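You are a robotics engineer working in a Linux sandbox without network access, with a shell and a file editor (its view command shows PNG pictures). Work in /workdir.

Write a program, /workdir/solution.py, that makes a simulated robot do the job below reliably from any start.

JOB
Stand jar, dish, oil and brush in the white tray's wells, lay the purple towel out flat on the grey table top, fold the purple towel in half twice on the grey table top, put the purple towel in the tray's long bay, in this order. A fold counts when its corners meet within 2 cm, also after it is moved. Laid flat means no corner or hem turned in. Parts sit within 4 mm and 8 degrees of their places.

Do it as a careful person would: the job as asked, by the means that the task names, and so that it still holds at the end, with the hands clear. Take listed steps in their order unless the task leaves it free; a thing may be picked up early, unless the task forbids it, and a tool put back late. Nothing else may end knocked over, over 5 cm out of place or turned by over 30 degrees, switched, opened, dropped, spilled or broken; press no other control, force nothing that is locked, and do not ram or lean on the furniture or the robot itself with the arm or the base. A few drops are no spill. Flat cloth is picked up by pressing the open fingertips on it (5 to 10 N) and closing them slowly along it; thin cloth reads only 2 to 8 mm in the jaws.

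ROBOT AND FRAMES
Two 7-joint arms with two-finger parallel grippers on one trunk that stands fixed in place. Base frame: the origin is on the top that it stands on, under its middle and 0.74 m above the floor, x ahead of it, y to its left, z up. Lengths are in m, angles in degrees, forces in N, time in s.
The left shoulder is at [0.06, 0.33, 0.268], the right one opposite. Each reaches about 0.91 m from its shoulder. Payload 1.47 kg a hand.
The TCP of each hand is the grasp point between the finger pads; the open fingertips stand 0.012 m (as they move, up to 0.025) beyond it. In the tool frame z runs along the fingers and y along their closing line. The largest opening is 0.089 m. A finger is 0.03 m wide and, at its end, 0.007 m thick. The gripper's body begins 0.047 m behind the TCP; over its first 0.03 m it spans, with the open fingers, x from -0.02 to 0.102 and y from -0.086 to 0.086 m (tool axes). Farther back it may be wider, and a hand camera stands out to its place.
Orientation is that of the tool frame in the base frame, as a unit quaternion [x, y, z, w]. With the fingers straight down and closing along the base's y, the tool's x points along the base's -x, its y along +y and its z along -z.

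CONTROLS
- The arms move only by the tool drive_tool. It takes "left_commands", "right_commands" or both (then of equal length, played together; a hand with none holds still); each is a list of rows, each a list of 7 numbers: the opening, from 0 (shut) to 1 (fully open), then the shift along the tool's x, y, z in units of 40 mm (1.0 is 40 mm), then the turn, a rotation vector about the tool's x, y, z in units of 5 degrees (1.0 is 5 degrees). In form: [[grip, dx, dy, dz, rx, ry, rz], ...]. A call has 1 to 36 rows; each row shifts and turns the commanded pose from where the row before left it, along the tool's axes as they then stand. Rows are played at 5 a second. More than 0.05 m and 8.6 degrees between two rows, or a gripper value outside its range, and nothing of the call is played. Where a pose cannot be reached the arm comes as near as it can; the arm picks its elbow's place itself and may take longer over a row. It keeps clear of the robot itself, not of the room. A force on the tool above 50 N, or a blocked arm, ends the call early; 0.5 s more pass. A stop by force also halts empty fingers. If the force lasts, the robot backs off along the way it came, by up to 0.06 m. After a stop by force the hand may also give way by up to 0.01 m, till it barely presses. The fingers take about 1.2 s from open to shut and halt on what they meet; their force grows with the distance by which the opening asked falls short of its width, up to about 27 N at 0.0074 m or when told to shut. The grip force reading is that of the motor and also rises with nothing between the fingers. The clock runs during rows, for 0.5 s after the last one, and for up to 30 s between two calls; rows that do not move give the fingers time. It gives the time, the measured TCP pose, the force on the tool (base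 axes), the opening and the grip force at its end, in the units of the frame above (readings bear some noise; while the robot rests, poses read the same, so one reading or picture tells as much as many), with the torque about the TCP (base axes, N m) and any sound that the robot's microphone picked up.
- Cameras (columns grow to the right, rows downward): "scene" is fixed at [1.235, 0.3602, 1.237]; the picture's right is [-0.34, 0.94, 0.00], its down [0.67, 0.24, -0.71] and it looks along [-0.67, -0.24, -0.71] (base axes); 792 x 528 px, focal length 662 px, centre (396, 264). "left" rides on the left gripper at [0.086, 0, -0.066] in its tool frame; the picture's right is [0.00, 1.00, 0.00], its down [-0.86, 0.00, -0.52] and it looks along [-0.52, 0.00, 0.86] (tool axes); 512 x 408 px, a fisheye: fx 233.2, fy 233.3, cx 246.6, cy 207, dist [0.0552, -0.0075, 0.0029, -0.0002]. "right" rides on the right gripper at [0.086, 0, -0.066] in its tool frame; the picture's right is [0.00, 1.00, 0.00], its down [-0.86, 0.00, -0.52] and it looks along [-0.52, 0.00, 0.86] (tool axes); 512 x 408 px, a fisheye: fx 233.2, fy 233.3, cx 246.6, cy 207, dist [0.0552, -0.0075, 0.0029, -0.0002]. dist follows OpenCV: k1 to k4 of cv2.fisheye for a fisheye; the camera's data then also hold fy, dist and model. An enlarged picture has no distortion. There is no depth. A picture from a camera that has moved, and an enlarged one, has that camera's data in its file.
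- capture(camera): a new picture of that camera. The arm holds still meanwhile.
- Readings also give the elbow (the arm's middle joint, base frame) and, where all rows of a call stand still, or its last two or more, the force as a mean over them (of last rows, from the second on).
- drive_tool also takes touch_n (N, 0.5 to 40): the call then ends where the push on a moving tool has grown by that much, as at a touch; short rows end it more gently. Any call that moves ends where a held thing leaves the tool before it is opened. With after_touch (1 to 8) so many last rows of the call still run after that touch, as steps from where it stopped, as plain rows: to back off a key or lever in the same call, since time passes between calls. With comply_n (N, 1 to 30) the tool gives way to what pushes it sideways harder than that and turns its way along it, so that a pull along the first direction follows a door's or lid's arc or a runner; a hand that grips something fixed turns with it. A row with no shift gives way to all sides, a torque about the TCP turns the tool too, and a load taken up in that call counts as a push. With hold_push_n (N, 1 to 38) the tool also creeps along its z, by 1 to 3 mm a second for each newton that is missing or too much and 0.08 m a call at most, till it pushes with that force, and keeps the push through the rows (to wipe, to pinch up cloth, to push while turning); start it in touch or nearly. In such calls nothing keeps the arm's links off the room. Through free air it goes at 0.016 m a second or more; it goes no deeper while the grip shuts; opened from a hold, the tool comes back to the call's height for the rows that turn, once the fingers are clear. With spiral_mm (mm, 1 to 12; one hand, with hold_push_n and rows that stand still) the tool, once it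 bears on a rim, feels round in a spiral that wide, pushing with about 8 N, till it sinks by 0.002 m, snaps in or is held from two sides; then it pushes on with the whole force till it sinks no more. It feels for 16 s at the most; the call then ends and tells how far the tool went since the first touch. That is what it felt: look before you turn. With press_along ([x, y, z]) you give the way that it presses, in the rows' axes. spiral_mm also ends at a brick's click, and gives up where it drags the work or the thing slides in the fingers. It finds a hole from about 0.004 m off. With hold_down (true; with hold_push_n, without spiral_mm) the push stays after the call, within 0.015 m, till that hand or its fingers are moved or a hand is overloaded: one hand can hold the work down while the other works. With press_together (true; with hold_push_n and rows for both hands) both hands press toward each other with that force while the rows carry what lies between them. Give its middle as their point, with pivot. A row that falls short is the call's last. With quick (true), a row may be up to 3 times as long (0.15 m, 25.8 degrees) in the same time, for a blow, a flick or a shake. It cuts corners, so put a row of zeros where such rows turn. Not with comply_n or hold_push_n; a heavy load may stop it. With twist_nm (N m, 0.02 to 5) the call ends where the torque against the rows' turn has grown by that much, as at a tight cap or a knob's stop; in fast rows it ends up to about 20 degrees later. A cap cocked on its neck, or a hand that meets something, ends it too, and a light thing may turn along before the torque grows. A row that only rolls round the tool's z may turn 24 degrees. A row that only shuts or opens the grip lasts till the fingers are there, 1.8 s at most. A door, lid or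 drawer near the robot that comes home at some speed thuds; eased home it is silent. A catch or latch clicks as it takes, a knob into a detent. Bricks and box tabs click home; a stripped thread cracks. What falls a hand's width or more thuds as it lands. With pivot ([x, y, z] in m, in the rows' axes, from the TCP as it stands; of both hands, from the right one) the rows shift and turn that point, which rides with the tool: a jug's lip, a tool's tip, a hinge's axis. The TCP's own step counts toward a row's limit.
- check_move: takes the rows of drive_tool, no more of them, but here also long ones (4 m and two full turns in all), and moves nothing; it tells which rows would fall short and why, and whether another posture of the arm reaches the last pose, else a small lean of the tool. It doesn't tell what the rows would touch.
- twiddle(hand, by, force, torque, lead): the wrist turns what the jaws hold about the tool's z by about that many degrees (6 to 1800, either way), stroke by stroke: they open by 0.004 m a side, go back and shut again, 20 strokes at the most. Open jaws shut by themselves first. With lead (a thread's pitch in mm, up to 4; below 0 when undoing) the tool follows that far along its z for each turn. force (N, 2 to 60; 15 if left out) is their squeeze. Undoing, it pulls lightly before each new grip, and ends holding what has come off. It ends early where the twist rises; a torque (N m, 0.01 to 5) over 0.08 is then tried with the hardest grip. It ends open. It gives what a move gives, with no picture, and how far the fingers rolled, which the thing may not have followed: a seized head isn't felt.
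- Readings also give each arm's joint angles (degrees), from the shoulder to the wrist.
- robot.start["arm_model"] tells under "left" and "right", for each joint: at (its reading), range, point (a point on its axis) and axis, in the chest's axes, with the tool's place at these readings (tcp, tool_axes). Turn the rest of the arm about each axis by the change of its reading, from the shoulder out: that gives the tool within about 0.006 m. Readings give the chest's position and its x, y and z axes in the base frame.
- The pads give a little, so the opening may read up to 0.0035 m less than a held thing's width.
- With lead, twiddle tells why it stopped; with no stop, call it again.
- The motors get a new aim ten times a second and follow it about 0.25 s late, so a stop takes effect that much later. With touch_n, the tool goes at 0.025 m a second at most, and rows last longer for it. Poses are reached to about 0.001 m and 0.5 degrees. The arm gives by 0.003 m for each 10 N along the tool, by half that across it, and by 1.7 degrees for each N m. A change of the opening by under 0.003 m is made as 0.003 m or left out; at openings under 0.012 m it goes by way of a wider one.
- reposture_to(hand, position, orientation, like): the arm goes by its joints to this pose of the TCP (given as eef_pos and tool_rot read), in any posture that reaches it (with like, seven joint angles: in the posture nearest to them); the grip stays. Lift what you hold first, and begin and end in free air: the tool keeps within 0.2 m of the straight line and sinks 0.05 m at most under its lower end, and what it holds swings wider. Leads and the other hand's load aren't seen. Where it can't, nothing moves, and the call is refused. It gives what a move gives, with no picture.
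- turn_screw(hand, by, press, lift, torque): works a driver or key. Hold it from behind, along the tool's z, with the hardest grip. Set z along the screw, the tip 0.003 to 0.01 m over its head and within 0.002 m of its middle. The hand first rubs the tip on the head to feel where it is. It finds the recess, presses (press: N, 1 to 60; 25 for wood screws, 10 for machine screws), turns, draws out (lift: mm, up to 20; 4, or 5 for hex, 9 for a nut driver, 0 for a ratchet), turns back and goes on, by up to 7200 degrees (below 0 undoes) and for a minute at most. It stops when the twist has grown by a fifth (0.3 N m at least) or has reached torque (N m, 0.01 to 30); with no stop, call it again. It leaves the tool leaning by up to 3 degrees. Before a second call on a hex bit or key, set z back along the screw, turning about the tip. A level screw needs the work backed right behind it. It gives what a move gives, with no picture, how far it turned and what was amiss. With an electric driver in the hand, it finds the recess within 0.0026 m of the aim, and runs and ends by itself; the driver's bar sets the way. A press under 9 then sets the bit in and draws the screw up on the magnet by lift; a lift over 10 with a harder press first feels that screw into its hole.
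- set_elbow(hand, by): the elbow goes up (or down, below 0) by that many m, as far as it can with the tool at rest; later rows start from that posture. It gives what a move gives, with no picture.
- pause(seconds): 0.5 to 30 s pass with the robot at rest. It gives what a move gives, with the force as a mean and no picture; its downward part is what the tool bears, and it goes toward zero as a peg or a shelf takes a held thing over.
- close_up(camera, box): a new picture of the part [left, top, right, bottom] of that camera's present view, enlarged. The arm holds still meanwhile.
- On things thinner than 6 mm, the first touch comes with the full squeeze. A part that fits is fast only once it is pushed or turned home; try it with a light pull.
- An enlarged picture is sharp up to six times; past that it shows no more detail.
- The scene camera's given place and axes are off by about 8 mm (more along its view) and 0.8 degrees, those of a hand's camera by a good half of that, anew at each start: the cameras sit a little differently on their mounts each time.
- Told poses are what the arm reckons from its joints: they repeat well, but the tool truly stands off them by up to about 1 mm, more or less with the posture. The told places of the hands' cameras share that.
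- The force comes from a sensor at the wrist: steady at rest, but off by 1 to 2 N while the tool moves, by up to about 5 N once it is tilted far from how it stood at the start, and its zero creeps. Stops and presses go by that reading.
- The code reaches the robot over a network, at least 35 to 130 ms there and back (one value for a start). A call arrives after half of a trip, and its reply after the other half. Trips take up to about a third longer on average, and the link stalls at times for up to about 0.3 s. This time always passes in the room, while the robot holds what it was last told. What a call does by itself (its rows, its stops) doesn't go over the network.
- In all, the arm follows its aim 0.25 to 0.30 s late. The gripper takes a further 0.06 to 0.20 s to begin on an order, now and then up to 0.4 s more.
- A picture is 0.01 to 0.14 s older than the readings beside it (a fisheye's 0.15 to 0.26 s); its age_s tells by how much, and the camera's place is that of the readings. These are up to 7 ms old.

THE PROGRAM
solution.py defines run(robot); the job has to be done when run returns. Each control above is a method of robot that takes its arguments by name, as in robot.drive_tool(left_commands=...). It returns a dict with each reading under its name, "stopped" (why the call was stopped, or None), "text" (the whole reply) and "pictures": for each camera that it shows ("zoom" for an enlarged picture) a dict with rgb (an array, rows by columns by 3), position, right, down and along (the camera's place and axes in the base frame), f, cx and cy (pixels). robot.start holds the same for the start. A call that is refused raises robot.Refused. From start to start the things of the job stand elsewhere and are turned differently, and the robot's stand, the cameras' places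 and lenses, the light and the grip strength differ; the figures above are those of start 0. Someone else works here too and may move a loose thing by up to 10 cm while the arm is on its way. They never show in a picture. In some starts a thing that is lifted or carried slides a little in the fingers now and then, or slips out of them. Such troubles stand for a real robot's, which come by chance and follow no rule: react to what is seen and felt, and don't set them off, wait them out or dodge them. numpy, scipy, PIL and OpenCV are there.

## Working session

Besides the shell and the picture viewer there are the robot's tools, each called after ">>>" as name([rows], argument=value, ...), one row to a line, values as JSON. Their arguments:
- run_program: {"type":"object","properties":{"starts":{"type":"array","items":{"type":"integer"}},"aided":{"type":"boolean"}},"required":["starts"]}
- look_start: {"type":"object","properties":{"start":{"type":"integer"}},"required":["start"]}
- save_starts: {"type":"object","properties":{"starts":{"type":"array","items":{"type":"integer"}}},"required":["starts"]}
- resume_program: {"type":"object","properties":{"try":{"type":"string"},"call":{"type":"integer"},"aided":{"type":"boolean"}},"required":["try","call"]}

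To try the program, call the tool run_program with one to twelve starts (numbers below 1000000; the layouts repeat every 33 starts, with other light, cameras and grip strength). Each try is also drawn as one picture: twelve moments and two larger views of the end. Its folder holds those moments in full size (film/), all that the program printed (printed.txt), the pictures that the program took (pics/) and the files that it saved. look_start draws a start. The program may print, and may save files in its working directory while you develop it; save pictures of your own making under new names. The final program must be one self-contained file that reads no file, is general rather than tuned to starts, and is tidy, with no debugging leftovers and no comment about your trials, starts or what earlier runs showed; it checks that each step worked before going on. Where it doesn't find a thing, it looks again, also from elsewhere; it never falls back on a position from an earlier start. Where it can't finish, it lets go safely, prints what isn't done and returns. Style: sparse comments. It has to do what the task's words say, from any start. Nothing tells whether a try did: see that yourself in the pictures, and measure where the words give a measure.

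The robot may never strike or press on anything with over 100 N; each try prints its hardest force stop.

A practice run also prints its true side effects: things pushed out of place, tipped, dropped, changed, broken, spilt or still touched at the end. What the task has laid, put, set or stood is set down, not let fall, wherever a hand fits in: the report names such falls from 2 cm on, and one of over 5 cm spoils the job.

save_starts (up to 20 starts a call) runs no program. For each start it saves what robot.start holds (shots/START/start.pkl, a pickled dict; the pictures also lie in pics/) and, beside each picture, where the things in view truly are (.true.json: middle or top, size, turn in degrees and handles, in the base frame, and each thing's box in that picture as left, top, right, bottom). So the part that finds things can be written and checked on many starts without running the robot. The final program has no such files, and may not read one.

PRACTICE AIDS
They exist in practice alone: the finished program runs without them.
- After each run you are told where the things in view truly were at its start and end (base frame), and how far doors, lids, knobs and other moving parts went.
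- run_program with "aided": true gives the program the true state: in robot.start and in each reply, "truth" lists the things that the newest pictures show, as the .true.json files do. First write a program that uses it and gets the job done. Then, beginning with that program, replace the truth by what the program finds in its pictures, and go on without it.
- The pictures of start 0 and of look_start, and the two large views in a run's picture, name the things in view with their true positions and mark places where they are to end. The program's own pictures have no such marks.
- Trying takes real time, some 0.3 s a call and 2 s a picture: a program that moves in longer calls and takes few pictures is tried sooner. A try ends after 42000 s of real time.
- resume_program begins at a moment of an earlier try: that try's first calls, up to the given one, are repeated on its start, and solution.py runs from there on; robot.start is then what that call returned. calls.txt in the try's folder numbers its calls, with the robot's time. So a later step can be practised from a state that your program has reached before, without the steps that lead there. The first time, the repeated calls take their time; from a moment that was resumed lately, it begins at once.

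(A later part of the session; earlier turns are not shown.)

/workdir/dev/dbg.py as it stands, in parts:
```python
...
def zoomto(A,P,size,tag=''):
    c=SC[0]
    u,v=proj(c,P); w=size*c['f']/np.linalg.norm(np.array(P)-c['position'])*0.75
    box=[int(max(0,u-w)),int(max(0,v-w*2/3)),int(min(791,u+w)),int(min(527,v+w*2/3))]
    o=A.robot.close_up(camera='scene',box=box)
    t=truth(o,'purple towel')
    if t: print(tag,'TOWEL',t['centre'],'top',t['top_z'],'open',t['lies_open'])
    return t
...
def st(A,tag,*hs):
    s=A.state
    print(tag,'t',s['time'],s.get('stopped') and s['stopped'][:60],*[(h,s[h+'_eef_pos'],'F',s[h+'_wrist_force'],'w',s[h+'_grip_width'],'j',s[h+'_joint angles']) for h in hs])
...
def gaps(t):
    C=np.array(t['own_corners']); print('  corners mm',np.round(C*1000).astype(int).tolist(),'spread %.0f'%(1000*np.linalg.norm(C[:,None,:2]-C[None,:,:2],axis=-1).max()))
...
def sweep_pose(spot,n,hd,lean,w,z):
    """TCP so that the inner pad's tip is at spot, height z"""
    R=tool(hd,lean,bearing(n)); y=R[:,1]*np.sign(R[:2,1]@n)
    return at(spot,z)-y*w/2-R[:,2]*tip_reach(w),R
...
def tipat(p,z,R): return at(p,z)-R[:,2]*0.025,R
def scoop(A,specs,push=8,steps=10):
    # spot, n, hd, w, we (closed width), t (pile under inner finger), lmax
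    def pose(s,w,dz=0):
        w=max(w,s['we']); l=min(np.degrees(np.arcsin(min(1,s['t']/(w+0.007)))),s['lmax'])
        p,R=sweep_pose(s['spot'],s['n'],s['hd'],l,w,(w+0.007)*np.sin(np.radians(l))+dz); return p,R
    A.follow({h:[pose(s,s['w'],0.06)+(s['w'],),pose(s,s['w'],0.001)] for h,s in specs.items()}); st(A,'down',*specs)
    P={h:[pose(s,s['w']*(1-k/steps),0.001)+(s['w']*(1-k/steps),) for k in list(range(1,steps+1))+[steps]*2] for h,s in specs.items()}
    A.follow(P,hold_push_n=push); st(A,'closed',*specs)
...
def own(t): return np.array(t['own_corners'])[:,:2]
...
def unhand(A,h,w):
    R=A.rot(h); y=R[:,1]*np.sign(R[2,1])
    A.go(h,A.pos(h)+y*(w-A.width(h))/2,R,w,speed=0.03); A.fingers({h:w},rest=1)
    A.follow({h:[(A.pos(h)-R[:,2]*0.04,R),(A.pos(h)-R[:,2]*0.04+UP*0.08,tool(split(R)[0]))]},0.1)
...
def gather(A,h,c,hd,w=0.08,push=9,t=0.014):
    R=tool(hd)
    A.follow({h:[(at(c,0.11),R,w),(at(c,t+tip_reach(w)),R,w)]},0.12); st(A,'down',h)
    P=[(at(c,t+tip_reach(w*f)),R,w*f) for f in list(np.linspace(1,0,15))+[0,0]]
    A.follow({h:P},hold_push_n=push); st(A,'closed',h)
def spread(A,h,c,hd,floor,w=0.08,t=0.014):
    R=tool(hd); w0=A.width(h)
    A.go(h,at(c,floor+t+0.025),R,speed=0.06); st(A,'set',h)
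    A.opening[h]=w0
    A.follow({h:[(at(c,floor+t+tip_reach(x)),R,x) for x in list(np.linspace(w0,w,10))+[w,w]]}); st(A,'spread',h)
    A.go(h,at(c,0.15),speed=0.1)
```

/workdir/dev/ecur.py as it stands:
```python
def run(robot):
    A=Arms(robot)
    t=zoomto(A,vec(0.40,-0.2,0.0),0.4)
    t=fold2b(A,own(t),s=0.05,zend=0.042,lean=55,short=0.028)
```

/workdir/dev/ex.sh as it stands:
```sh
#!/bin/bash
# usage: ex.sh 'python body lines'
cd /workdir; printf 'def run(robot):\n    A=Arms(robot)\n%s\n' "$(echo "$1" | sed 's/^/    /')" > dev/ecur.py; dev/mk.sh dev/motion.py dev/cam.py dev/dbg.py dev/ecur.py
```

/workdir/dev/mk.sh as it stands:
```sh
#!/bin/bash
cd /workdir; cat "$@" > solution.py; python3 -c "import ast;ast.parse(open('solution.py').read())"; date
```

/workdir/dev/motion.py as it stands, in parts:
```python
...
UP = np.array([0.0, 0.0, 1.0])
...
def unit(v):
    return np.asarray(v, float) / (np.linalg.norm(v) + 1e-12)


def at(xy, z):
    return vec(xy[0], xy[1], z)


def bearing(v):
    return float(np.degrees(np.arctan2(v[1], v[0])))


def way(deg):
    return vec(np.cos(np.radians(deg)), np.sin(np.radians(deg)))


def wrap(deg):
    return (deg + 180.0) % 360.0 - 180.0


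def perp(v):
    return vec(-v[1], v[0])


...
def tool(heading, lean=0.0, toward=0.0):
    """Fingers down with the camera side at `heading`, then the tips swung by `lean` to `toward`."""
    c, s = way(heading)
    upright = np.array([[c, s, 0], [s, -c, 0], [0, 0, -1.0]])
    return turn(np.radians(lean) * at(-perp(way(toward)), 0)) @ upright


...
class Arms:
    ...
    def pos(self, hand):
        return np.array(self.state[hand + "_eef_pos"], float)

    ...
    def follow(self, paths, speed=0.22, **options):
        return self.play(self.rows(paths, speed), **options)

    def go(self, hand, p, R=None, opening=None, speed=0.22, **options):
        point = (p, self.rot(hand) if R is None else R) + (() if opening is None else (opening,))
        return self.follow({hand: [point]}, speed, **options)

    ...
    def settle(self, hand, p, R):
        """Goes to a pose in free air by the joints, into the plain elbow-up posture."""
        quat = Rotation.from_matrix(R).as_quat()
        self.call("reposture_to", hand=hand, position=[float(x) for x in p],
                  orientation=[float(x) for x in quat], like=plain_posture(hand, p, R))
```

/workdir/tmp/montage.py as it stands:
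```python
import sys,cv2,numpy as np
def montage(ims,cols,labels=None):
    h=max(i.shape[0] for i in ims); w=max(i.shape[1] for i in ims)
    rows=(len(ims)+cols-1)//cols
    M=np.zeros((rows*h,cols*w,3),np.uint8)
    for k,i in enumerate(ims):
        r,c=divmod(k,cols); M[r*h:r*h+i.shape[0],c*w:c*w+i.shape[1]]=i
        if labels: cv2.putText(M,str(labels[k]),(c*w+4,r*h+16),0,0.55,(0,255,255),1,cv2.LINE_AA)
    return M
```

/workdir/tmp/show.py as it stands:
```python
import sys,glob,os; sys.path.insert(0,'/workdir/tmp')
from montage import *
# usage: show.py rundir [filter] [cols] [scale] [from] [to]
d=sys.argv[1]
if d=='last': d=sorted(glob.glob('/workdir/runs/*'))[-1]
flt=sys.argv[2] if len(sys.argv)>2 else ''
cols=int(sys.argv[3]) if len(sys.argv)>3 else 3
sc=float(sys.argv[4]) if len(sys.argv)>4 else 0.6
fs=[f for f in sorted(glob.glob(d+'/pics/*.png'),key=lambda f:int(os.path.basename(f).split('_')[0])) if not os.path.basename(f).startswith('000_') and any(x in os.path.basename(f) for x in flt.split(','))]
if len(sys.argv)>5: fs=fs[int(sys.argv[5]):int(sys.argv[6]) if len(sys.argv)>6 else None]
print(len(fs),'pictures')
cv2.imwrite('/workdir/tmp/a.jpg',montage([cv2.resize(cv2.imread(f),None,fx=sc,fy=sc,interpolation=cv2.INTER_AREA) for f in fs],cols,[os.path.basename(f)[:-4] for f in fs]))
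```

View /workdir/tmp/a.jpg

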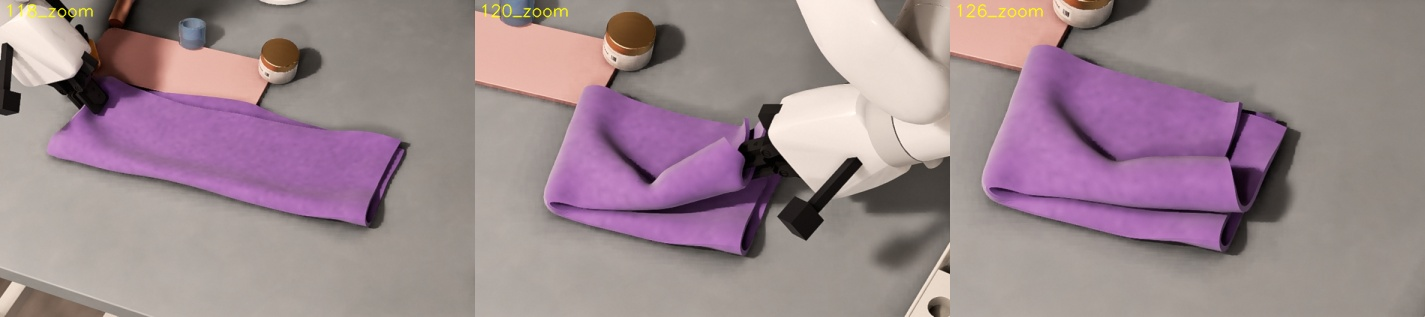

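```bash
cd /workdir && tail -4 runs/017_start0/calls.txt; cat >> dev/dbg.py <<'EOF'
def crease_of(t):
    C=own(t).mean(0); K=np.array(t['corners'])[:,:2]; d=np.linalg.norm(K-C,axis=1); o=np.argsort(d)
    c=K[o[2:]].mean(0); return c,unit(K[o[:2]].mean(0)-c)
def carryC(A,h,t,to,n2,D=0.04,tt=0.015,lmax=40,lean=40,push=8,side=-1):
    c,n=crease_of(t); hd=bearing(side*perp(n))
    A.go(h,at(c,0.15),tool(hd))
    scoop(A,{h:dict(spot=c+n*D,n=n,hd=hd,w=D+0.024,we=0.014,t=tt,lmax=lmax)},push=push)
    gaps(zoomto(A,at(c+n*0.08,0.02),0.25))
    b=bearing(n)
    A.follow({h:[tipat(c+n*0.035,0.05,tool(hd,lmax,b)),tipat(c+n*0.07,0.14,tool(hd,20,b)),tipat(c+n*0.11,0.21,tool(hd))]},0.1); st(A,'up',h)
    gaps(zoomto(A,at(c+n*0.1,0.11),0.3))
    hd2=bearing(side*perp(n2))
    def T(d,z,l): return tipat(to-n2*d,z,tool(hd2,l,bearing(n2)))
    A.follow({h:[T(-0.07,0.21,0),T(-0.06,0.19,10),T(-0.02,0.155,20),T(0.03,0.10,lean),T(0.065,0.04,lean),T(0.072,0.014,lean)]},0.1); st(A,'laid',h)
    unhand(A,h,0.04)
    A.go(h,at(to-n2*0.2,0.2))
    t=zoomto(A,at(to,0.01),0.25); gaps(t); return t
EOF
dev/ex.sh 't=zoomto(A,vec(0.40,-0.1,0.0),0.3); gaps(t)
A.settle("right",vec(0.38,-0.16,0.2),tool(0))
t=carryC(A,"right",t,vec(0.45,-0.15),way(90))
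t=carryC(A,"right",t,vec(0.45,-0.15),way(90),D=0.03,lmax=30,lean=30,push=5)'
```

```text
99 191.3 s drive_tool
100 191.5 s close_up
101 195.8 s drive_tool
102 195.9 s capture
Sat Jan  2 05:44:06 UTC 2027
```

>>> resume_program(try="017_start0", call=102, aided=true)

```text
start 0: the program ran to its end; ended at 240 s after 26 calls; force stops 0; side effects: none; picture: runs/022_start0/film.png
truly, at the start (base frame, m): manicure tray middle [0.312, 0.238, 0.009], turned -98.0 degrees; hand cream jar middle [0.237, -0.255, 0.024], turned 22.0 degrees; dappen dish middle [0.228, -0.388, 0.02], turned -107.0 degrees; cuticle oil bottle middle [0.316, -0.495, 0.044], turned 0.0 degrees; dust brush middle [0.199, -0.51, 0.013], turned -85.0 degrees; purple towel middle [0.48, -0.365, 0.022], its own corners [[0.4, -0.291, 0.027], [0.607, -0.33, 0.004], [0.48, -0.478, 0.003], [0.477, -0.289, 0.007]], 27% lying open; grey table top top [0.225, -0.05, 0.0], turned 90.0 degrees; tray's long bay top [0.276, 0.243, 0.004], turned -98.0 degrees
truly, at the end (base frame, m): manicure tray middle [0.312, 0.238, 0.009], turned -98.0 degrees; hand cream jar middle [0.237, -0.255, 0.024], turned 22.0 degrees; dappen dish middle [0.228, -0.388, 0.02], turned -107.0 degrees; cuticle oil bottle middle [0.316, -0.495, 0.044], turned 0.0 degrees; dust brush middle [0.199, -0.51, 0.013], turned -85.0 degrees; purple towel middle [0.451, -0.159, 0.017], its own corners [[0.393, -0.057, 0.005], [0.399, -0.083, 0.003], [0.366, -0.081, 0.022], [0.403, -0.05, 0.023]], 27% lying open; grey table top top [0.225, -0.05, 0.0], turned 90.0 degrees; tray's long bay top [0.276, 0.243, 0.004], turned -98.0 degrees; care board middle [0.279, -0.385, 0.003], turned 93.0 degrees
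 TOWEL [0.372, -0.049, 0.013] top 0.036 open 0.26
  corners mm [[302, 46, 7], [308, 51, 3], [310, 41, 34], [312, 56, 18]] spread 15
down t 201.5 None ('right', [0.3709, -0.1442, 0.0283], 'F', [-0.5, -1.4, 0.8], 'w', 0.0644, 'j', [33.9, 3.3, -3.9, 154.3, 34.3, 19.5, -1.4])
closed t 205.6 None ('right', [0.3732, -0.1275, 0.0271], 'F', [-0.4, -4.0, 6.8], 'w', 0.0112, 'j', [23.4, 8.2, -4.6, 151.5, 85.1, 38.4, -58.4])
 TOWEL [0.373, -0.04, 0.013] top 0.037 open 0.25
  corners mm [[301, 51, 7], [307, 56, 3], [308, 44, 34], [311, 61, 18]] spread 17
up t 209.2 None ('right', [0.3698, -0.0366, 0.2304], 'F', [-0.5, -0.3, -0.8], 'w', 0.0092, 'j', [20.2, -8.6, 22.2, 125.1, 3.4, 63.2, 41.2])
 TOWEL [0.368, -0.035, 0.124] top 0.235 open 0.08
  corners mm [[297, -34, 17], [302, -47, 13], [296, -9, 57], [306, -24, 24]] spread 38
laid t 214.2 None ('right', [0.4501, -0.2387, 0.0354], 'F', [-0.8, -2.0, 1.7], 'w', 0.0088, 'j', [1.8, 15.1, -5.2, 138.8, 60.8, 49.0, -54.3])
 TOWEL [0.448, -0.149, 0.014] top 0.04 open 0.26
  corners mm [[376, -87, 3], [379, -114, 3], [372, -68, 37], [387, -50, 3]] spread 64
down t 223.2 None ('right', [0.4517, -0.248, 0.0306], 'F', [-0.7, -0.9, 1.0], 'w', 0.0544, 'j', [7.0, 9.8, 1.1, 143.5, 30.5, 28.5, -20.9])
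closed t 226.3 None ('right', [0.4519, -0.2348, 0.0315], 'F', [0.9, -1.9, 4.9], 'w', 0.0109, 'j', [-1.6, 12.6, 4.4, 140.8, 52.6, 38.0, -44.4])
 TOWEL [0.448, -0.148, 0.014] top 0.04 open 0.25
  corners mm [[376, -87, 3], [379, -114, 3], [372, -69, 38], [387, -51, 3]] spread 64
up t 229.8 None ('right', [0.4478, -0.1337, 0.2319], 'F', [-0.1, -0.2, -0.6], 'w', 0.0095, 'j', [6.8, -6.7, 19.4, 123.2, 2.4, 63.6, 23.8])
 TOWEL [0.447, -0.132, 0.125] top 0.234 open 0.09
  corners mm [[383, -133, 14], [395, -143, 10], [364, -115, 61], [391, -118, 22]] spread 42
laid t 234.2 None ('right', [0.4519, -0.2335, 0.0372], 'F', [-1.5, 0.6, 5.0], 'w', 0.0095, 'j', [-1.1, 11.7, 3.7, 140.9, 52.5, 38.8, -42.9])
 TOWEL [0.451, -0.159, 0.017] top 0.045 open 0.27
  corners mm [[393, -57, 5], [399, -83, 3], [366, -81, 22], [403, -50, 23]] spread 48
```

```bash
cd /workdir && python3 tmp/show.py last '' 3 0.6 -6
```

```text
6 pictures
```

View /workdir/tmp/a.jpg

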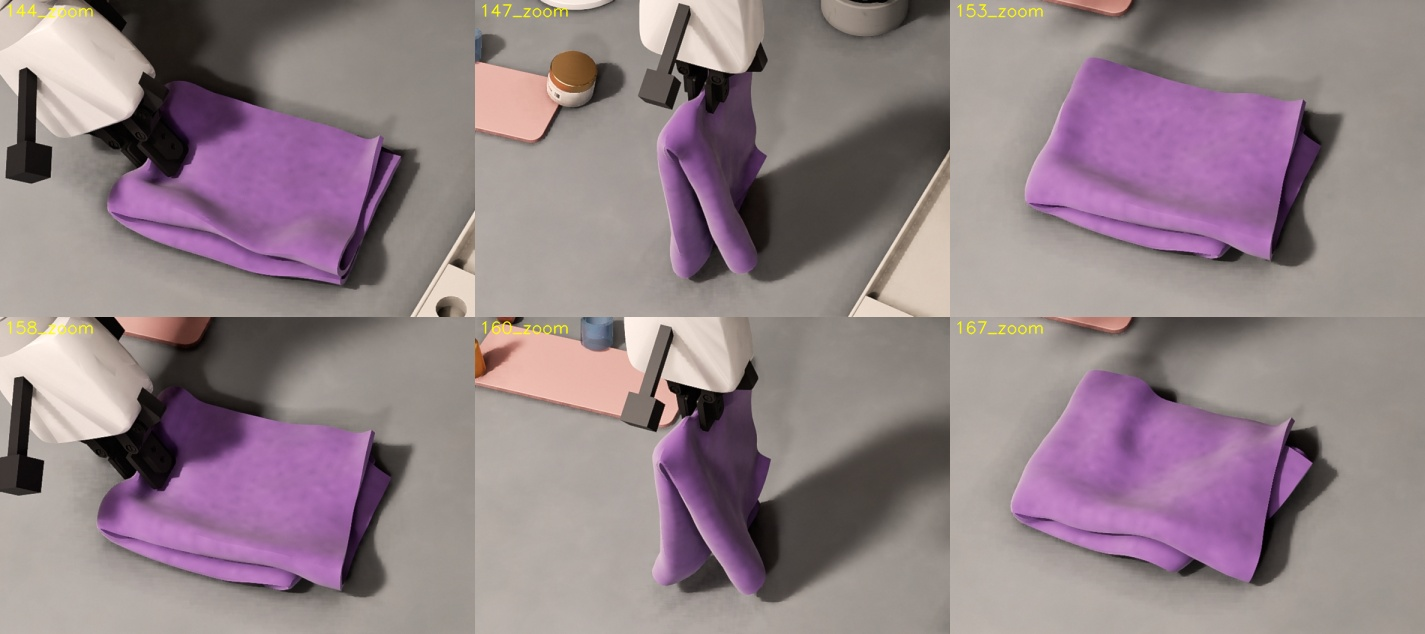

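```bash
cd /workdir && cat >> dev/dbg.py <<'EOF'
def spine_of(t):
    C=own(t).mean(0); K=np.array(t['corners'])[:,:2]; i=int(np.argmin(np.linalg.norm(K-C,axis=1)))
    nb=[K[(i+1)%4],K[(i-1)%4]]; nb.sort(key=lambda p:np.linalg.norm(p-K[i]))
    a0,a1=nb[0],K[(i+2)%4]; c=(a0+a1)/2; n=perp(unit(a1-a0)); n=n if n@(K[i]-c)>0 else -n
    return c,n
def carryA(A,h,t,to,n2,floor=0.004,D=0.042,tt=0.016,lmax=40,lean=50,push=8,side=-1,zc=0.14):
    c,n=spine_of(t); hd=bearing(side*perp(n)); print('spine',c,n,hd)
    A.settle(h,at(c,0.15),tool(hd))
    scoop(A,{h:dict(spot=c+n*D,n=n,hd=hd,w=D+0.024,we=0.014,t=tt,lmax=lmax)},push=push)
    gaps(zoomto(A,at(c+n*0.07,0.02),0.25))
    b=bearing(n)
    A.follow({h:[tipat(c+n*0.033,0.04,tool(hd,lmax,b)),tipat(c+n*0.045,zc,tool(hd,lean,b))]},0.08); st(A,'up',h)
    gaps(zoomto(A,at(c+n*0.07,0.08),0.3))
    hd2=bearing(side*perp(n2))
    def T(d,z,l): return tipat(to-n2*d,z+floor,tool(hd2,l,bearing(n2)))
    A.follow({h:[T(-0.03,zc,lean)]},0.12); st(A,'over',h)
    gaps(zoomto(A,at(to,0.08),0.35))
    A.follow({h:[T(-0.025,0.11,lean),T(0.01,0.07,lean),T(0.034,0.035,lean),T(0.036,0.014,lean)]},0.06); st(A,'laid',h)
    gaps(zoomto(A,at(to,0.01),0.3))
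    unhand(A,h,0.04)
    A.go(h,A.pos(h)+UP*0.1)
    t=zoomto(A,at(to,0.01),0.3); gaps(t); return t
EOF
dev/ex.sh 't=zoomto(A,vec(0.40,-0.1,0.0),0.3); gaps(t)
A.go("right",vec(0.35,-0.45,0.25),tool(0))
u=vec(np.sin(np.radians(-98)),-np.cos(np.radians(-98)))
t=carryA(A,"left",t,vec(0.276,0.243),-perp(u),side=1)'
```

```text
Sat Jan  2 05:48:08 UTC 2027
```

>>> resume_program(try="017_start0", call=102, aided=true)

```text
start 0: the program ran to its end; ended at 226 s after 17 calls; force stops 0; side effects: none; picture: runs/023_start0/film.png
truly, at the start (base frame, m): manicure tray middle [0.312, 0.238, 0.009], turned -98.0 degrees; hand cream jar middle [0.237, -0.255, 0.024], turned 22.0 degrees; dappen dish middle [0.228, -0.388, 0.02], turned -107.0 degrees; cuticle oil bottle middle [0.316, -0.495, 0.044], turned 0.0 degrees; dust brush middle [0.199, -0.51, 0.013], turned -85.0 degrees; purple towel middle [0.48, -0.365, 0.022], its own corners [[0.4, -0.291, 0.027], [0.607, -0.33, 0.004], [0.48, -0.478, 0.003], [0.477, -0.289, 0.007]], 27% lying open; grey table top top [0.225, -0.05, 0.0], turned 90.0 degrees; tray's long bay top [0.276, 0.243, 0.004], turned -98.0 degrees
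truly, at the end (base frame, m): manicure tray middle [0.312, 0.238, 0.009], turned -98.0 degrees; hand cream jar middle [0.237, -0.255, 0.024], turned 22.0 degrees; dappen dish middle [0.228, -0.388, 0.02], turned -107.0 degrees; cuticle oil bottle middle [0.316, -0.495, 0.044], turned 0.0 degrees; dust brush middle [0.199, -0.51, 0.013], turned -85.0 degrees; purple towel middle [0.274, 0.241, 0.025], its own corners [[0.336, 0.28, 0.007], [0.336, 0.205, 0.007], [0.376, 0.284, 0.014], [0.34, 0.273, 0.009]], 23% lying open; grey table top top [0.225, -0.05, 0.0], turned 90.0 degrees; tray's long bay top [0.276, 0.243, 0.004], turned -98.0 degrees; care board middle [0.279, -0.385, 0.003], turned 93.0 degrees
 TOWEL [0.372, -0.049, 0.013] top 0.036 open 0.26
  corners mm [[302, 46, 7], [308, 51, 3], [310, 41, 34], [312, 56, 18]] spread 15
spine [ 0.442  -0.0465] [-0.9999  0.0106] -90.60628191551734
down t 203.5 None ('left', [0.4374, -0.046, 0.0291], 'F', [0.0, 0.6, 0.8], 'w', 0.0665, 'j', [37.8, 34.3, 4.7, 102.9, 7.1, 52.7, -53.5])
closed t 207.4 None ('left', [0.4208, -0.047, 0.0264], 'F', [3.9, 0.7, 8.2], 'w', 0.0109, 'j', [29.4, 51.8, 9.9, 77.2, 15.4, 84.4, -58.6])
 TOWEL [0.369, -0.051, 0.014] top 0.052 open 0.25
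  corners mm [[303, 46, 7], [310, 51, 3], [310, 40, 34], [313, 55, 19]] spread 15
up t 210.2 None ('left', [0.4134, -0.0457, 0.1517], 'F', [0.5, 0.4, -0.8], 'w', 0.0095, 'j', [26.2, 50.4, 13.4, 63.0, 19.0, 108.2, -52.6])
 TOWEL [0.387, -0.048, 0.085] top 0.161 open 0.15
  corners mm [[387, 7, 11], [389, 28, 3], [363, 17, 39], [391, 14, 26]] spread 28
over t 215.8 None ('left', [0.2784, 0.2538, 0.16], 'F', [0.4, -0.4, -0.6], 'w', 0.0095, 'j', [29.9, -15.6, 23.0, 151.5, -29.1, 81.7, -123.4])
 TOWEL [0.278, 0.277, 0.094] top 0.17 open 0.15
  corners mm [[326, 266, 16], [348, 221, 8], [339, 294, 44], [341, 274, 33]] spread 74
laid t 219.4 None ('left', [0.2682, 0.1877, 0.0359], 'F', [1.2, -0.1, 7.1], 'w', 0.0092, 'j', [33.0, 16.5, 25.5, 142.2, -36.9, 72.2, -99.7])
 TOWEL [0.269, 0.241, 0.025] top 0.079 open 0.21
  corners mm [[336, 282, 7], [336, 207, 7], [355, 295, 32], [340, 274, 9]] spread 90
 TOWEL [0.274, 0.241, 0.025] top 0.055 open 0.23
  corners mm [[336, 280, 7], [336, 205, 7], [376, 284, 14], [340, 273, 9]] spread 89
```

```bash
cd /workdir && python3 tmp/show.py last '' 3 0.6 -6
```

```text
6 pictures
```

View /workdir/tmp/a.jpg

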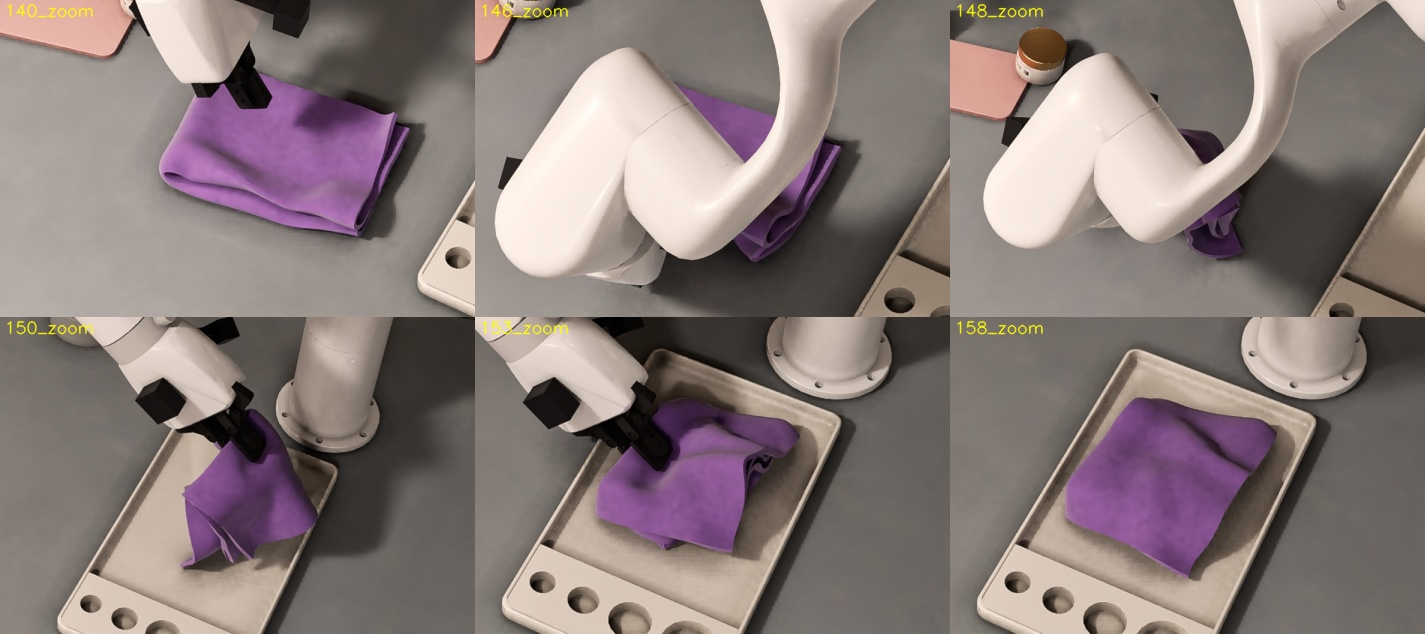

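```bash
cd /workdir && cat >> dev/dbg.py <<'EOF'
def hem_of(t):
    C=own(t); c=C.mean(0); K=np.array(t['corners'])[:,:2]; i=int(np.argmin(np.linalg.norm(K-c,axis=1)))
    nb=[K[(i+1)%4],K[(i-1)%4]]; nb.sort(key=lambda p:np.linalg.norm(p-K[i]))
    n=unit(nb[1]-K[i]+K[(i+2)%4]-nb[0]); e=perp(n); e=e if e@(nb[0]-c)>0 else -e
    return c+n*np.max((C-c)@n),n,e
def carryD(A,h,t,to,n2,floor=0.004,s=0.05,inset=0.012,w=0.06,tt=0.014,push=9,side=1):
    c,n,e=hem_of(t); hd=bearing(side*perp(n)); print('hem',c,n,e,hd)
    p=c+e*s+n*(inset+w/2)
    A.settle(h,at(p,0.15),tool(hd))
    gather(A,h,p,hd,w,push,tt)
    gaps(zoomto(A,at(p,0.02),0.25))
    A.follow({h:[tipat(p+n*0.01,0.06,tool(hd)),tipat(p+n*0.06,0.15,tool(hd)),tipat(p+n*0.07,0.2,tool(hd))]},0.1); st(A,'up',h)
    gaps(zoomto(A,at(p+n*0.07,0.11),0.3))
    hd2=bearing(side*perp(n2)); e2=perp(n2)*np.sign(perp(n)@e)
    def T(d,z,l=0): return tipat(to-n2*d+e2*(s-0.069),z+floor,tool(hd2,l,bearing(n2)))
    A.follow({h:[T(-0.08,0.2)]},0.12); st(A,'over',h)
    gaps(zoomto(A,at(to,0.1),0.35))
    A.follow({h:[T(-0.08,0.165),T(-0.03,0.135),T(0.03,0.085),T(0.062,0.045)]},0.08); st(A,'laid',h)
    gaps(zoomto(A,at(to,0.01),0.3))
    spread(A,h,T(0.055,0)[0][:2],hd2,floor,w+0.005,tt+0.002)
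    A.go(h,A.pos(h)+UP*0.1)
    t=zoomto(A,at(to,0.01),0.3); gaps(t); return t
EOF
dev/ex.sh 't=zoomto(A,vec(0.40,-0.1,0.0),0.3); gaps(t)
A.go("right",vec(0.35,-0.45,0.25),tool(0))
u=vec(np.sin(np.radians(-98)),-np.cos(np.radians(-98)))
t=carryD(A,"left",t,vec(0.276,0.243),u,side=1)'
```

```text
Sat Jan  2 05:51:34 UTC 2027
```

>>> resume_program(try="017_start0", call=102, aided=true)

```text
start 0: the program ran to its end; ended at 233 s after 17 calls; force stops 0; side effects: none; picture: runs/024_start0/film.png
truly, at the start (base frame, m): manicure tray middle [0.312, 0.238, 0.009], turned -98.0 degrees; hand cream jar middle [0.237, -0.255, 0.024], turned 22.0 degrees; dappen dish middle [0.228, -0.388, 0.02], turned -107.0 degrees; cuticle oil bottle middle [0.316, -0.495, 0.044], turned 0.0 degrees; dust brush middle [0.199, -0.51, 0.013], turned -85.0 degrees; purple towel middle [0.48, -0.365, 0.022], its own corners [[0.4, -0.291, 0.027], [0.607, -0.33, 0.004], [0.48, -0.478, 0.003], [0.477, -0.289, 0.007]], 27% lying open; grey table top top [0.225, -0.05, 0.0], turned 90.0 degrees; tray's long bay top [0.276, 0.243, 0.004], turned -98.0 degrees
truly, at the end (base frame, m): manicure tray middle [0.312, 0.238, 0.009], turned -98.0 degrees; hand cream jar middle [0.237, -0.255, 0.024], turned 22.0 degrees; dappen dish middle [0.228, -0.388, 0.02], turned -107.0 degrees; cuticle oil bottle middle [0.316, -0.495, 0.044], turned 0.0 degrees; dust brush middle [0.199, -0.51, 0.013], turned -85.0 degrees; purple towel middle [0.271, 0.258, 0.023], its own corners [[0.378, 0.317, 0.007], [0.258, 0.194, 0.008], [0.391, 0.295, 0.014], [0.395, 0.294, 0.007]], 27% lying open; grey table top top [0.225, -0.05, 0.0], turned 90.0 degrees; tray's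 long bay top [0.276, 0.243, 0.004], turned -98.0 degrees; care board middle [0.279, -0.385, 0.003], turned 93.0 degrees
 TOWEL [0.372, -0.049, 0.013] top 0.036 open 0.26
  corners mm [[302, 46, 7], [308, 51, 3], [310, 41, 34], [312, 56, 18]] spread 15
hem [0.3079 0.041 ] [-0.0102 -0.9999] [ 0.9999 -0.0102] -0.5861256352477409
down t 203.8 None ('left', [0.3588, -0.0015, 0.037], 'F', [-0.5, 1.1, 3.7], 'w', 0.0604, 'j', [46.8, 15.2, 1.1, 133.7, -0.5, 31.1, 47.6])
closed t 208.1 None ('left', [0.3598, -0.0026, 0.0396], 'F', [1.0, 1.8, 8.4], 'w', 0.0156, 'j', [47.3, 14.7, 0.8, 134.0, -1.5, 30.8, 49.1])
 TOWEL [0.373, -0.046, 0.014] top 0.043 open 0.24
  corners mm [[304, 23, 8], [311, 45, 3], [316, 28, 21], [314, 37, 11]] spread 23
up t 211.3 None ('left', [0.3554, -0.0698, 0.2207], 'F', [0.1, 0.3, -0.8], 'w', 0.0139, 'j', [49.0, 5.8, 4.6, 111.2, -0.2, 63.2, 53.2])
 TOWEL [0.355, -0.071, 0.115] top 0.222 open 0.14
  corners mm [[297, -56, 174], [282, 42, 24], [312, -40, 195], [306, -44, 170]] spread 99
over t 215.4 None ('left', [0.2007, 0.2739, 0.2288], 'F', [0.1, -0.1, -0.7], 'w', 0.0092, 'j', [51.5, -78.1, -17.6, 163.3, -17.3, 94.2, -51.5])
 TOWEL [0.199, 0.266, 0.12] top 0.228 open 0.11
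  corners mm [[225, 332, 178], [264, 201, 7], [232, 314, 202], [235, 319, 178]] spread 137
laid t 219.5 None ('left', [0.3398, 0.2524, 0.0737], 'F', [-0.1, 0.3, -0.4], 'w', 0.0092, 'j', [62.8, -26.8, -53.6, 162.4, -34.4, 39.6, -57.9])
 TOWEL [0.277, 0.257, 0.029] top 0.072 open 0.23
  corners mm [[359, 313, 22], [261, 195, 9], [371, 292, 46], [372, 297, 20]] spread 153
set t 220.9 None ('left', [0.3358, 0.253, 0.0502], 'F', [0.9, 0.1, 10.9], 'w', 0.0092, 'j', [64.6, -21.2, -56.9, 164.4, -34.3, 32.0, -58.6])
spread t 230.0 None ('left', [0.331, 0.2552, 0.0361], 'F', [0.4, -0.6, 4.8], 'w', 0.0668, 'j', [66.2, -17.3, -58.8, 165.4, -33.2, 28.1, -59.0])
 TOWEL [0.271, 0.258, 0.023] top 0.059 open 0.27
  corners mm [[378, 317, 7], [258, 194, 8], [391, 295, 14], [395, 294, 7]] spread 172
```

```bash
cd /workdir && python3 tmp/show.py last '' 3 0.6 -6
```

```text
6 pictures
```

View /workdir/tmp/a.jpg

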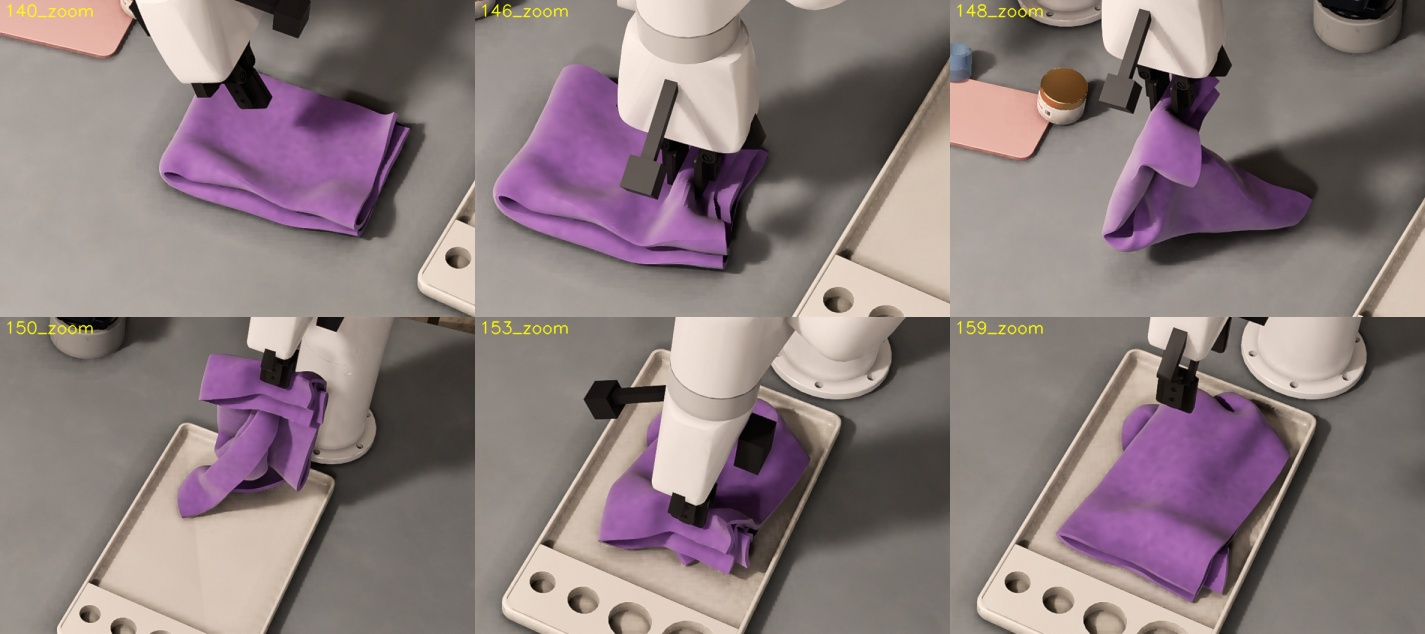

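```bash
cd /workdir && cat >> dev/dbg.py <<'EOF'
def dragC(A,h,t,legs,final,floor=0.004,D=0.036,tt=0.015,lmax=30,lean=30,push=6,side=-1,zc=0.09,L=0.115,Lflat=0.135,look=True):
    c,n=crease_of(t); hd=bearing(side*perp(n))
    A.settle(h,at(c,0.15),tool(hd))
    scoop(A,{h:dict(spot=c+n*D,n=n,hd=hd,w=D+0.024,we=0.014,t=tt,lmax=lmax)},push=push)
    P=c+n*(D-0.008+Lflat); th=bearing(-n)
    def T(P,th,z,L,l): return tipat(P+way(th)*L,z,tool(bearing(side*perp(-way(th))),l,th+180))
    A.follow({h:[T(P,th,0.03,Lflat,lmax),T(P,th,zc,L,lean)]},0.06)
    gaps(zoomto(A,at(P,0.04),0.3))
    for Q in legs:
        th2=th+wrap((bearing(Q-P) if np.ndim(Q) else Q)-th)
        W=[T(P,a,zc,L,lean) for a in np.linspace(th,th2,2+int(abs(th2-th)/8))[1:]]; th=th2
        if np.ndim(Q): P=Q; W.append(T(P,th,zc,L,lean))
        A.follow({h:W},0.08); st(A,'leg',h)
        gaps(zoomto(A,at(P,0.04),0.35))
    A.follow({h:[T(final,th,0.04,Lflat-0.003,lean),T(final,th,0.014+floor,Lflat,lean)]},0.06); st(A,'laid',h)
    unhand(A,h,0.04)
    A.go(h,A.pos(h)+UP*0.1)
    t=zoomto(A,at(P,0.01),0.35); gaps(t); return t
EOF
dev/ex.sh 't=zoomto(A,vec(0.40,-0.3,0.0),0.3); gaps(t)
A.go("right",vec(0.35,-0.55,0.25),tool(-30))
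u=vec(np.sin(np.radians(-98)),-np.cos(np.radians(-98))); bay=vec(0.276,0.243)
t=dragC(A,"left",t,[vec(0.36,-0.05),bay+u*0.05-perp(u)*0.0+vec(0,-0.0),bearing(-u)],bay+u*0.045,side=1)'
```

```text
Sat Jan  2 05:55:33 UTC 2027
```

>>> resume_program(try="018_start0", call=90, aided=true)

```text
start 0: the program ran to its end; ended at 222 s after 20 calls; force stops 0; side effects: none; picture: runs/025_start0/film.png
truly, at the start (base frame, m): manicure tray middle [0.312, 0.238, 0.009], turned -98.0 degrees; hand cream jar middle [0.237, -0.255, 0.024], turned 22.0 degrees; dappen dish middle [0.228, -0.388, 0.02], turned -107.0 degrees; cuticle oil bottle middle [0.316, -0.495, 0.044], turned 0.0 degrees; dust brush middle [0.199, -0.51, 0.013], turned -85.0 degrees; purple towel middle [0.48, -0.365, 0.022], its own corners [[0.4, -0.291, 0.027], [0.607, -0.33, 0.004], [0.48, -0.478, 0.003], [0.477, -0.289, 0.007]], 27% lying open; grey table top top [0.225, -0.05, 0.0], turned 90.0 degrees; tray's long bay top [0.276, 0.243, 0.004], turned -98.0 degrees
truly, at the end (base frame, m): manicure tray middle [0.312, 0.238, 0.009], turned -98.0 degrees; hand cream jar middle [0.237, -0.255, 0.024], turned 22.0 degrees; dappen dish middle [0.228, -0.388, 0.02], turned -107.0 degrees; cuticle oil bottle middle [0.316, -0.495, 0.044], turned 0.0 degrees; dust brush middle [0.199, -0.51, 0.013], turned -85.0 degrees; purple towel middle [0.327, 0.193, 0.021], its own corners [[0.21, 0.195, 0.021], [0.222, 0.207, 0.025], [0.206, 0.175, 0.013], [0.206, 0.179, 0.02]], 28% lying open; grey table top top [0.225, -0.05, 0.0], turned 90.0 degrees; tray's long bay top [0.276, 0.243, 0.004], turned -98.0 degrees; care board middle [0.279, -0.385, 0.003], turned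 93.0 degrees
 TOWEL [0.387, -0.304, 0.013] top 0.042 open 0.28
  corners mm [[326, -409, 16], [330, -397, 23], [335, -412, 3], [332, -413, 10]] spread 16
down t 190.0 None ('left', [0.3784, -0.2099, 0.0305], 'F', [0.0, 0.6, 0.4], 'w', 0.06, 'j', [54.3, 37.9, 4.5, 101.9, 7.0, 28.5, 57.6])
closed t 193.3 None ('left', [0.3794, -0.2266, 0.0318], 'F', [-0.6, 0.9, 7.1], 'w', 0.0124, 'j', [39.3, 39.5, 21.8, 111.1, 16.4, 5.3, 42.4])
 TOWEL [0.388, -0.304, 0.041] top 0.112 open 0.22
  corners mm [[328, -397, 16], [330, -382, 24], [336, -400, 3], [334, -402, 10]] spread 20
leg t 200.8 None ('left', [0.3461, 0.0782, 0.1121], 'F', [-0.1, 0.1, -0.7], 'w', 0.0109, 'j', [1.3, -15.2, 34.7, 156.2, 67.2, 32.9, -14.9])
 TOWEL [0.355, 0.019, 0.043] top 0.118 open 0.22
  corners mm [[297, -74, 16], [299, -58, 24], [305, -77, 3], [303, -79, 10]] spread 21
leg t 207.7 None ('left', [0.2665, 0.1644, 0.1127], 'F', [0.0, 0.0, -0.4], 'w', 0.0109, 'j', [66.5, -114.3, -89.7, 180.9, -89.7, 84.6, 91.4])
 TOWEL [0.292, 0.108, 0.044] top 0.117 open 0.22
  corners mm [[261, 4, 16], [258, 20, 23], [270, 2, 3], [268, 1, 10]] spread 22
leg t 211.1 None ('left', [0.3327, 0.1747, 0.1121], 'F', [-1.0, 0.0, -0.4], 'w', 0.0104, 'j', [86.6, -100.7, -83.8, 157.4, -71.9, 77.1, 56.9])
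 TOWEL [0.326, 0.118, 0.042] top 0.117 open 0.22
  corners mm [[248, 41, 16], [253, 56, 23], [256, 33, 3], [254, 33, 10]] spread 23
laid t 215.9 None ('left', [0.3775, 0.2303, 0.0424], 'F', [-1.2, 2.0, 8.1], 'w', 0.0104, 'j', [121.0, -92.1, -88.1, 122.6, -64.8, 109.2, -29.7])
 TOWEL [0.327, 0.193, 0.021] top 0.061 open 0.28
  corners mm [[210, 195, 21], [222, 207, 25], [206, 175, 13], [206, 179, 20]] spread 36
```

```bash
cd /workdir && python3 tmp/show.py last '' 3 0.6 -6
```

```text
6 pictures
```

View /workdir/tmp/a.jpg

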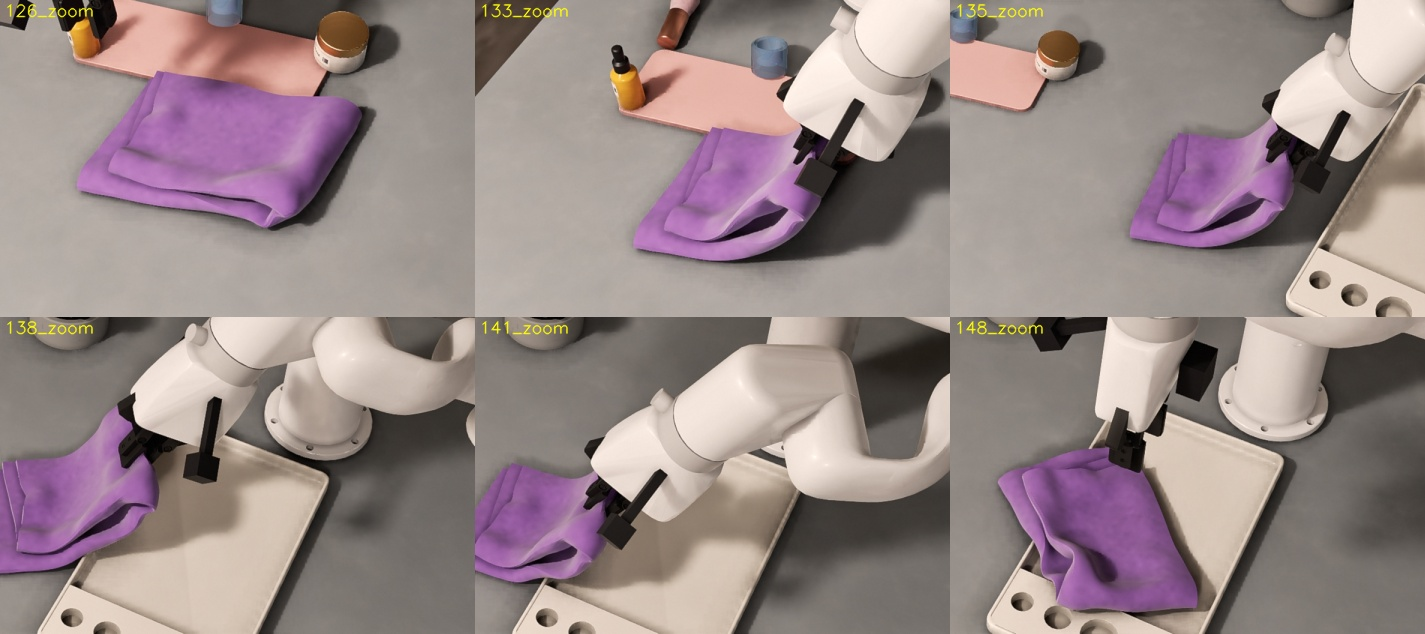

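```bash
cd /workdir && cat >> dev/dbg.py <<'EOF'
def tips(spot,n,hd,gap,zi,zo):
    """inner pad tip at (spot,zi); outer finger `gap` away (level), lowest point at zo"""
    l=np.arctan2(zi-zo,gap)
    for _ in range(5): l=np.arctan2(zi-zo-0.007*max(np.sin(l),0),gap)
    w=gap/np.cos(l)
    p,R=sweep_pose(spot,n,hd,np.degrees(l),w,zi); return p,R,w
EOF
dev/ex.sh 't=zoomto(A,vec(0.40,-0.1,0.0),0.3); gaps(t)
c,n,e=hem_of(t); h="right"; hd=bearing(-e); spot=c+e*0.035+n*0.035
A.settle(h,at(spot,0.15),tool(hd))
A.follow({h:[tips(spot,n,hd,0.062,0.07,0.058),tips(spot,n,hd,0.062,0.012,-0.0003)]},0.1); st(A,"down",h)
robot.close_up(camera=h,box=[166,180,326,340])
for gap,zo in ((0.045,0),(0.038,0),(0.031,0),(0.024,0),(0.017,0.001)):
    A.follow({h:[tips(spot,n,hd,gap,0.012,zo-0.0003)]},0.01); st(A,gap,h)
    robot.close_up(camera=h,box=[166,180,326,340])
A.fingers({h:0},steps=2,rest=2); st(A,"shut",h)
robot.close_up(camera=h,box=[166,180,326,340])
A.go(h,A.pos(h)+UP*0.06,speed=0.06); st(A,"up",h)
robot.close_up(camera=h,box=[166,180,326,340])
gaps(zoomto(A,at(c,0.03),0.2))'
```

```text
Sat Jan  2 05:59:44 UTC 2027
```

>>> resume_program(try="017_start0", call=102, aided=true)

```text
start 0: the program ran to its end; ended at 213 s after 19 calls; force stops 0; side effects: client towel is still touched; picture: runs/026_start0/film.png
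truly, at the start (base frame, m): manicure tray middle [0.312, 0.238, 0.009], turned -98.0 degrees; hand cream jar middle [0.237, -0.255, 0.024], turned 22.0 degrees; dappen dish middle [0.228, -0.388, 0.02], turned -107.0 degrees; cuticle oil bottle middle [0.316, -0.495, 0.044], turned 0.0 degrees; dust brush middle [0.199, -0.51, 0.013], turned -85.0 degrees; purple towel middle [0.48, -0.365, 0.022], its own corners [[0.4, -0.291, 0.027], [0.607, -0.33, 0.004], [0.48, -0.478, 0.003], [0.477, -0.289, 0.007]], 27% lying open; grey table top top [0.225, -0.05, 0.0], turned 90.0 degrees; tray's long bay top [0.276, 0.243, 0.004], turned -98.0 degrees
truly, at the end (base frame, m): manicure tray middle [0.312, 0.238, 0.009], turned -98.0 degrees; hand cream jar middle [0.237, -0.255, 0.024], turned 22.0 degrees; dappen dish middle [0.228, -0.388, 0.02], turned -107.0 degrees; cuticle oil bottle middle [0.316, -0.495, 0.044], turned 0.0 degrees; dust brush middle [0.199, -0.51, 0.013], turned -85.0 degrees; purple towel middle [0.369, -0.042, 0.03], its own corners [[0.307, 0.034, 0.079], [0.314, 0.029, 0.062], [0.311, 0.021, 0.101], [0.317, 0.032, 0.1]], 23% lying open; grey table top top [0.225, -0.05, 0.0], turned 90.0 degrees; tray's long bay top [0.276, 0.243, 0.004], turned -98.0 degrees; care board middle [0.279, -0.385, 0.003], turned 93.0 degrees
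 TOWEL [0.372, -0.049, 0.013] top 0.036 open 0.26
  corners mm [[302, 46, 7], [308, 51, 3], [310, 41, 34], [312, 56, 18]] spread 15
down t 201.6 None ('right', [0.3433, 0.0407, 0.0276], 'F', [-0.5, -0.3, 4.3], 'w', 0.0639, 'j', [42.3, 24.0, 12.7, 120.8, -15.1, 45.0, -113.4])
0.045 t 203.2 None ('right', [0.3432, 0.035, 0.0296], 'F', [0.0, 0.1, 4.9], 'w', 0.0467, 'j', [43.6, 24.8, 12.1, 118.7, -16.8, 49.5, -112.2])
0.038 t 204.4 None ('right', [0.3429, 0.031, 0.0305], 'F', [0.3, 1.3, 5.3], 'w', 0.0376, 'j', [44.2, 25.1, 11.8, 117.9, -17.7, 51.6, -111.4])
0.031 t 205.6 None ('right', [0.3431, 0.0287, 0.0308], 'F', [0.9, 0.7, 5.9], 'w', 0.0316, 'j', [45.1, 26.4, 11.4, 115.8, -18.3, 55.0, -110.5])
0.024 t 207.1 None ('right', [0.3426, 0.0269, 0.0302], 'F', [1.6, 1.3, 6.8], 'w', 0.0257, 'j', [46.6, 28.5, 11.0, 112.5, -19.6, 59.9, -109.3])
0.017 t 208.7 None ('right', [0.3427, 0.0254, 0.0304], 'F', [-0.5, 0.3, 7.4], 'w', 0.0192, 'j', [47.9, 30.9, 10.6, 108.9, -20.3, 64.9, -108.5])
shut t 210.7 None ('right', [0.3431, 0.0246, 0.0326], 'F', [1.0, -0.8, 11.1], 'w', 0.0104, 'j', [48.0, 30.7, 10.6, 108.9, -20.5, 65.3, -108.4])
up t 212.5 None ('right', [0.3419, 0.0231, 0.0878], 'F', [0.6, 0.5, -0.5], 'w', 0.0088, 'j', [46.9, 24.4, 12.1, 108.3, -18.5, 71.7, -110.8])
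 TOWEL [0.369, -0.042, 0.03] top 0.101 open 0.24
  corners mm [[307, 34, 79], [314, 29, 62], [311, 21, 101], [317, 32, 100]] spread 14
```

```bash
cd /workdir && python3 tmp/show.py last '' 4 0.8 -9 -1
```

```text
8 pictures
```

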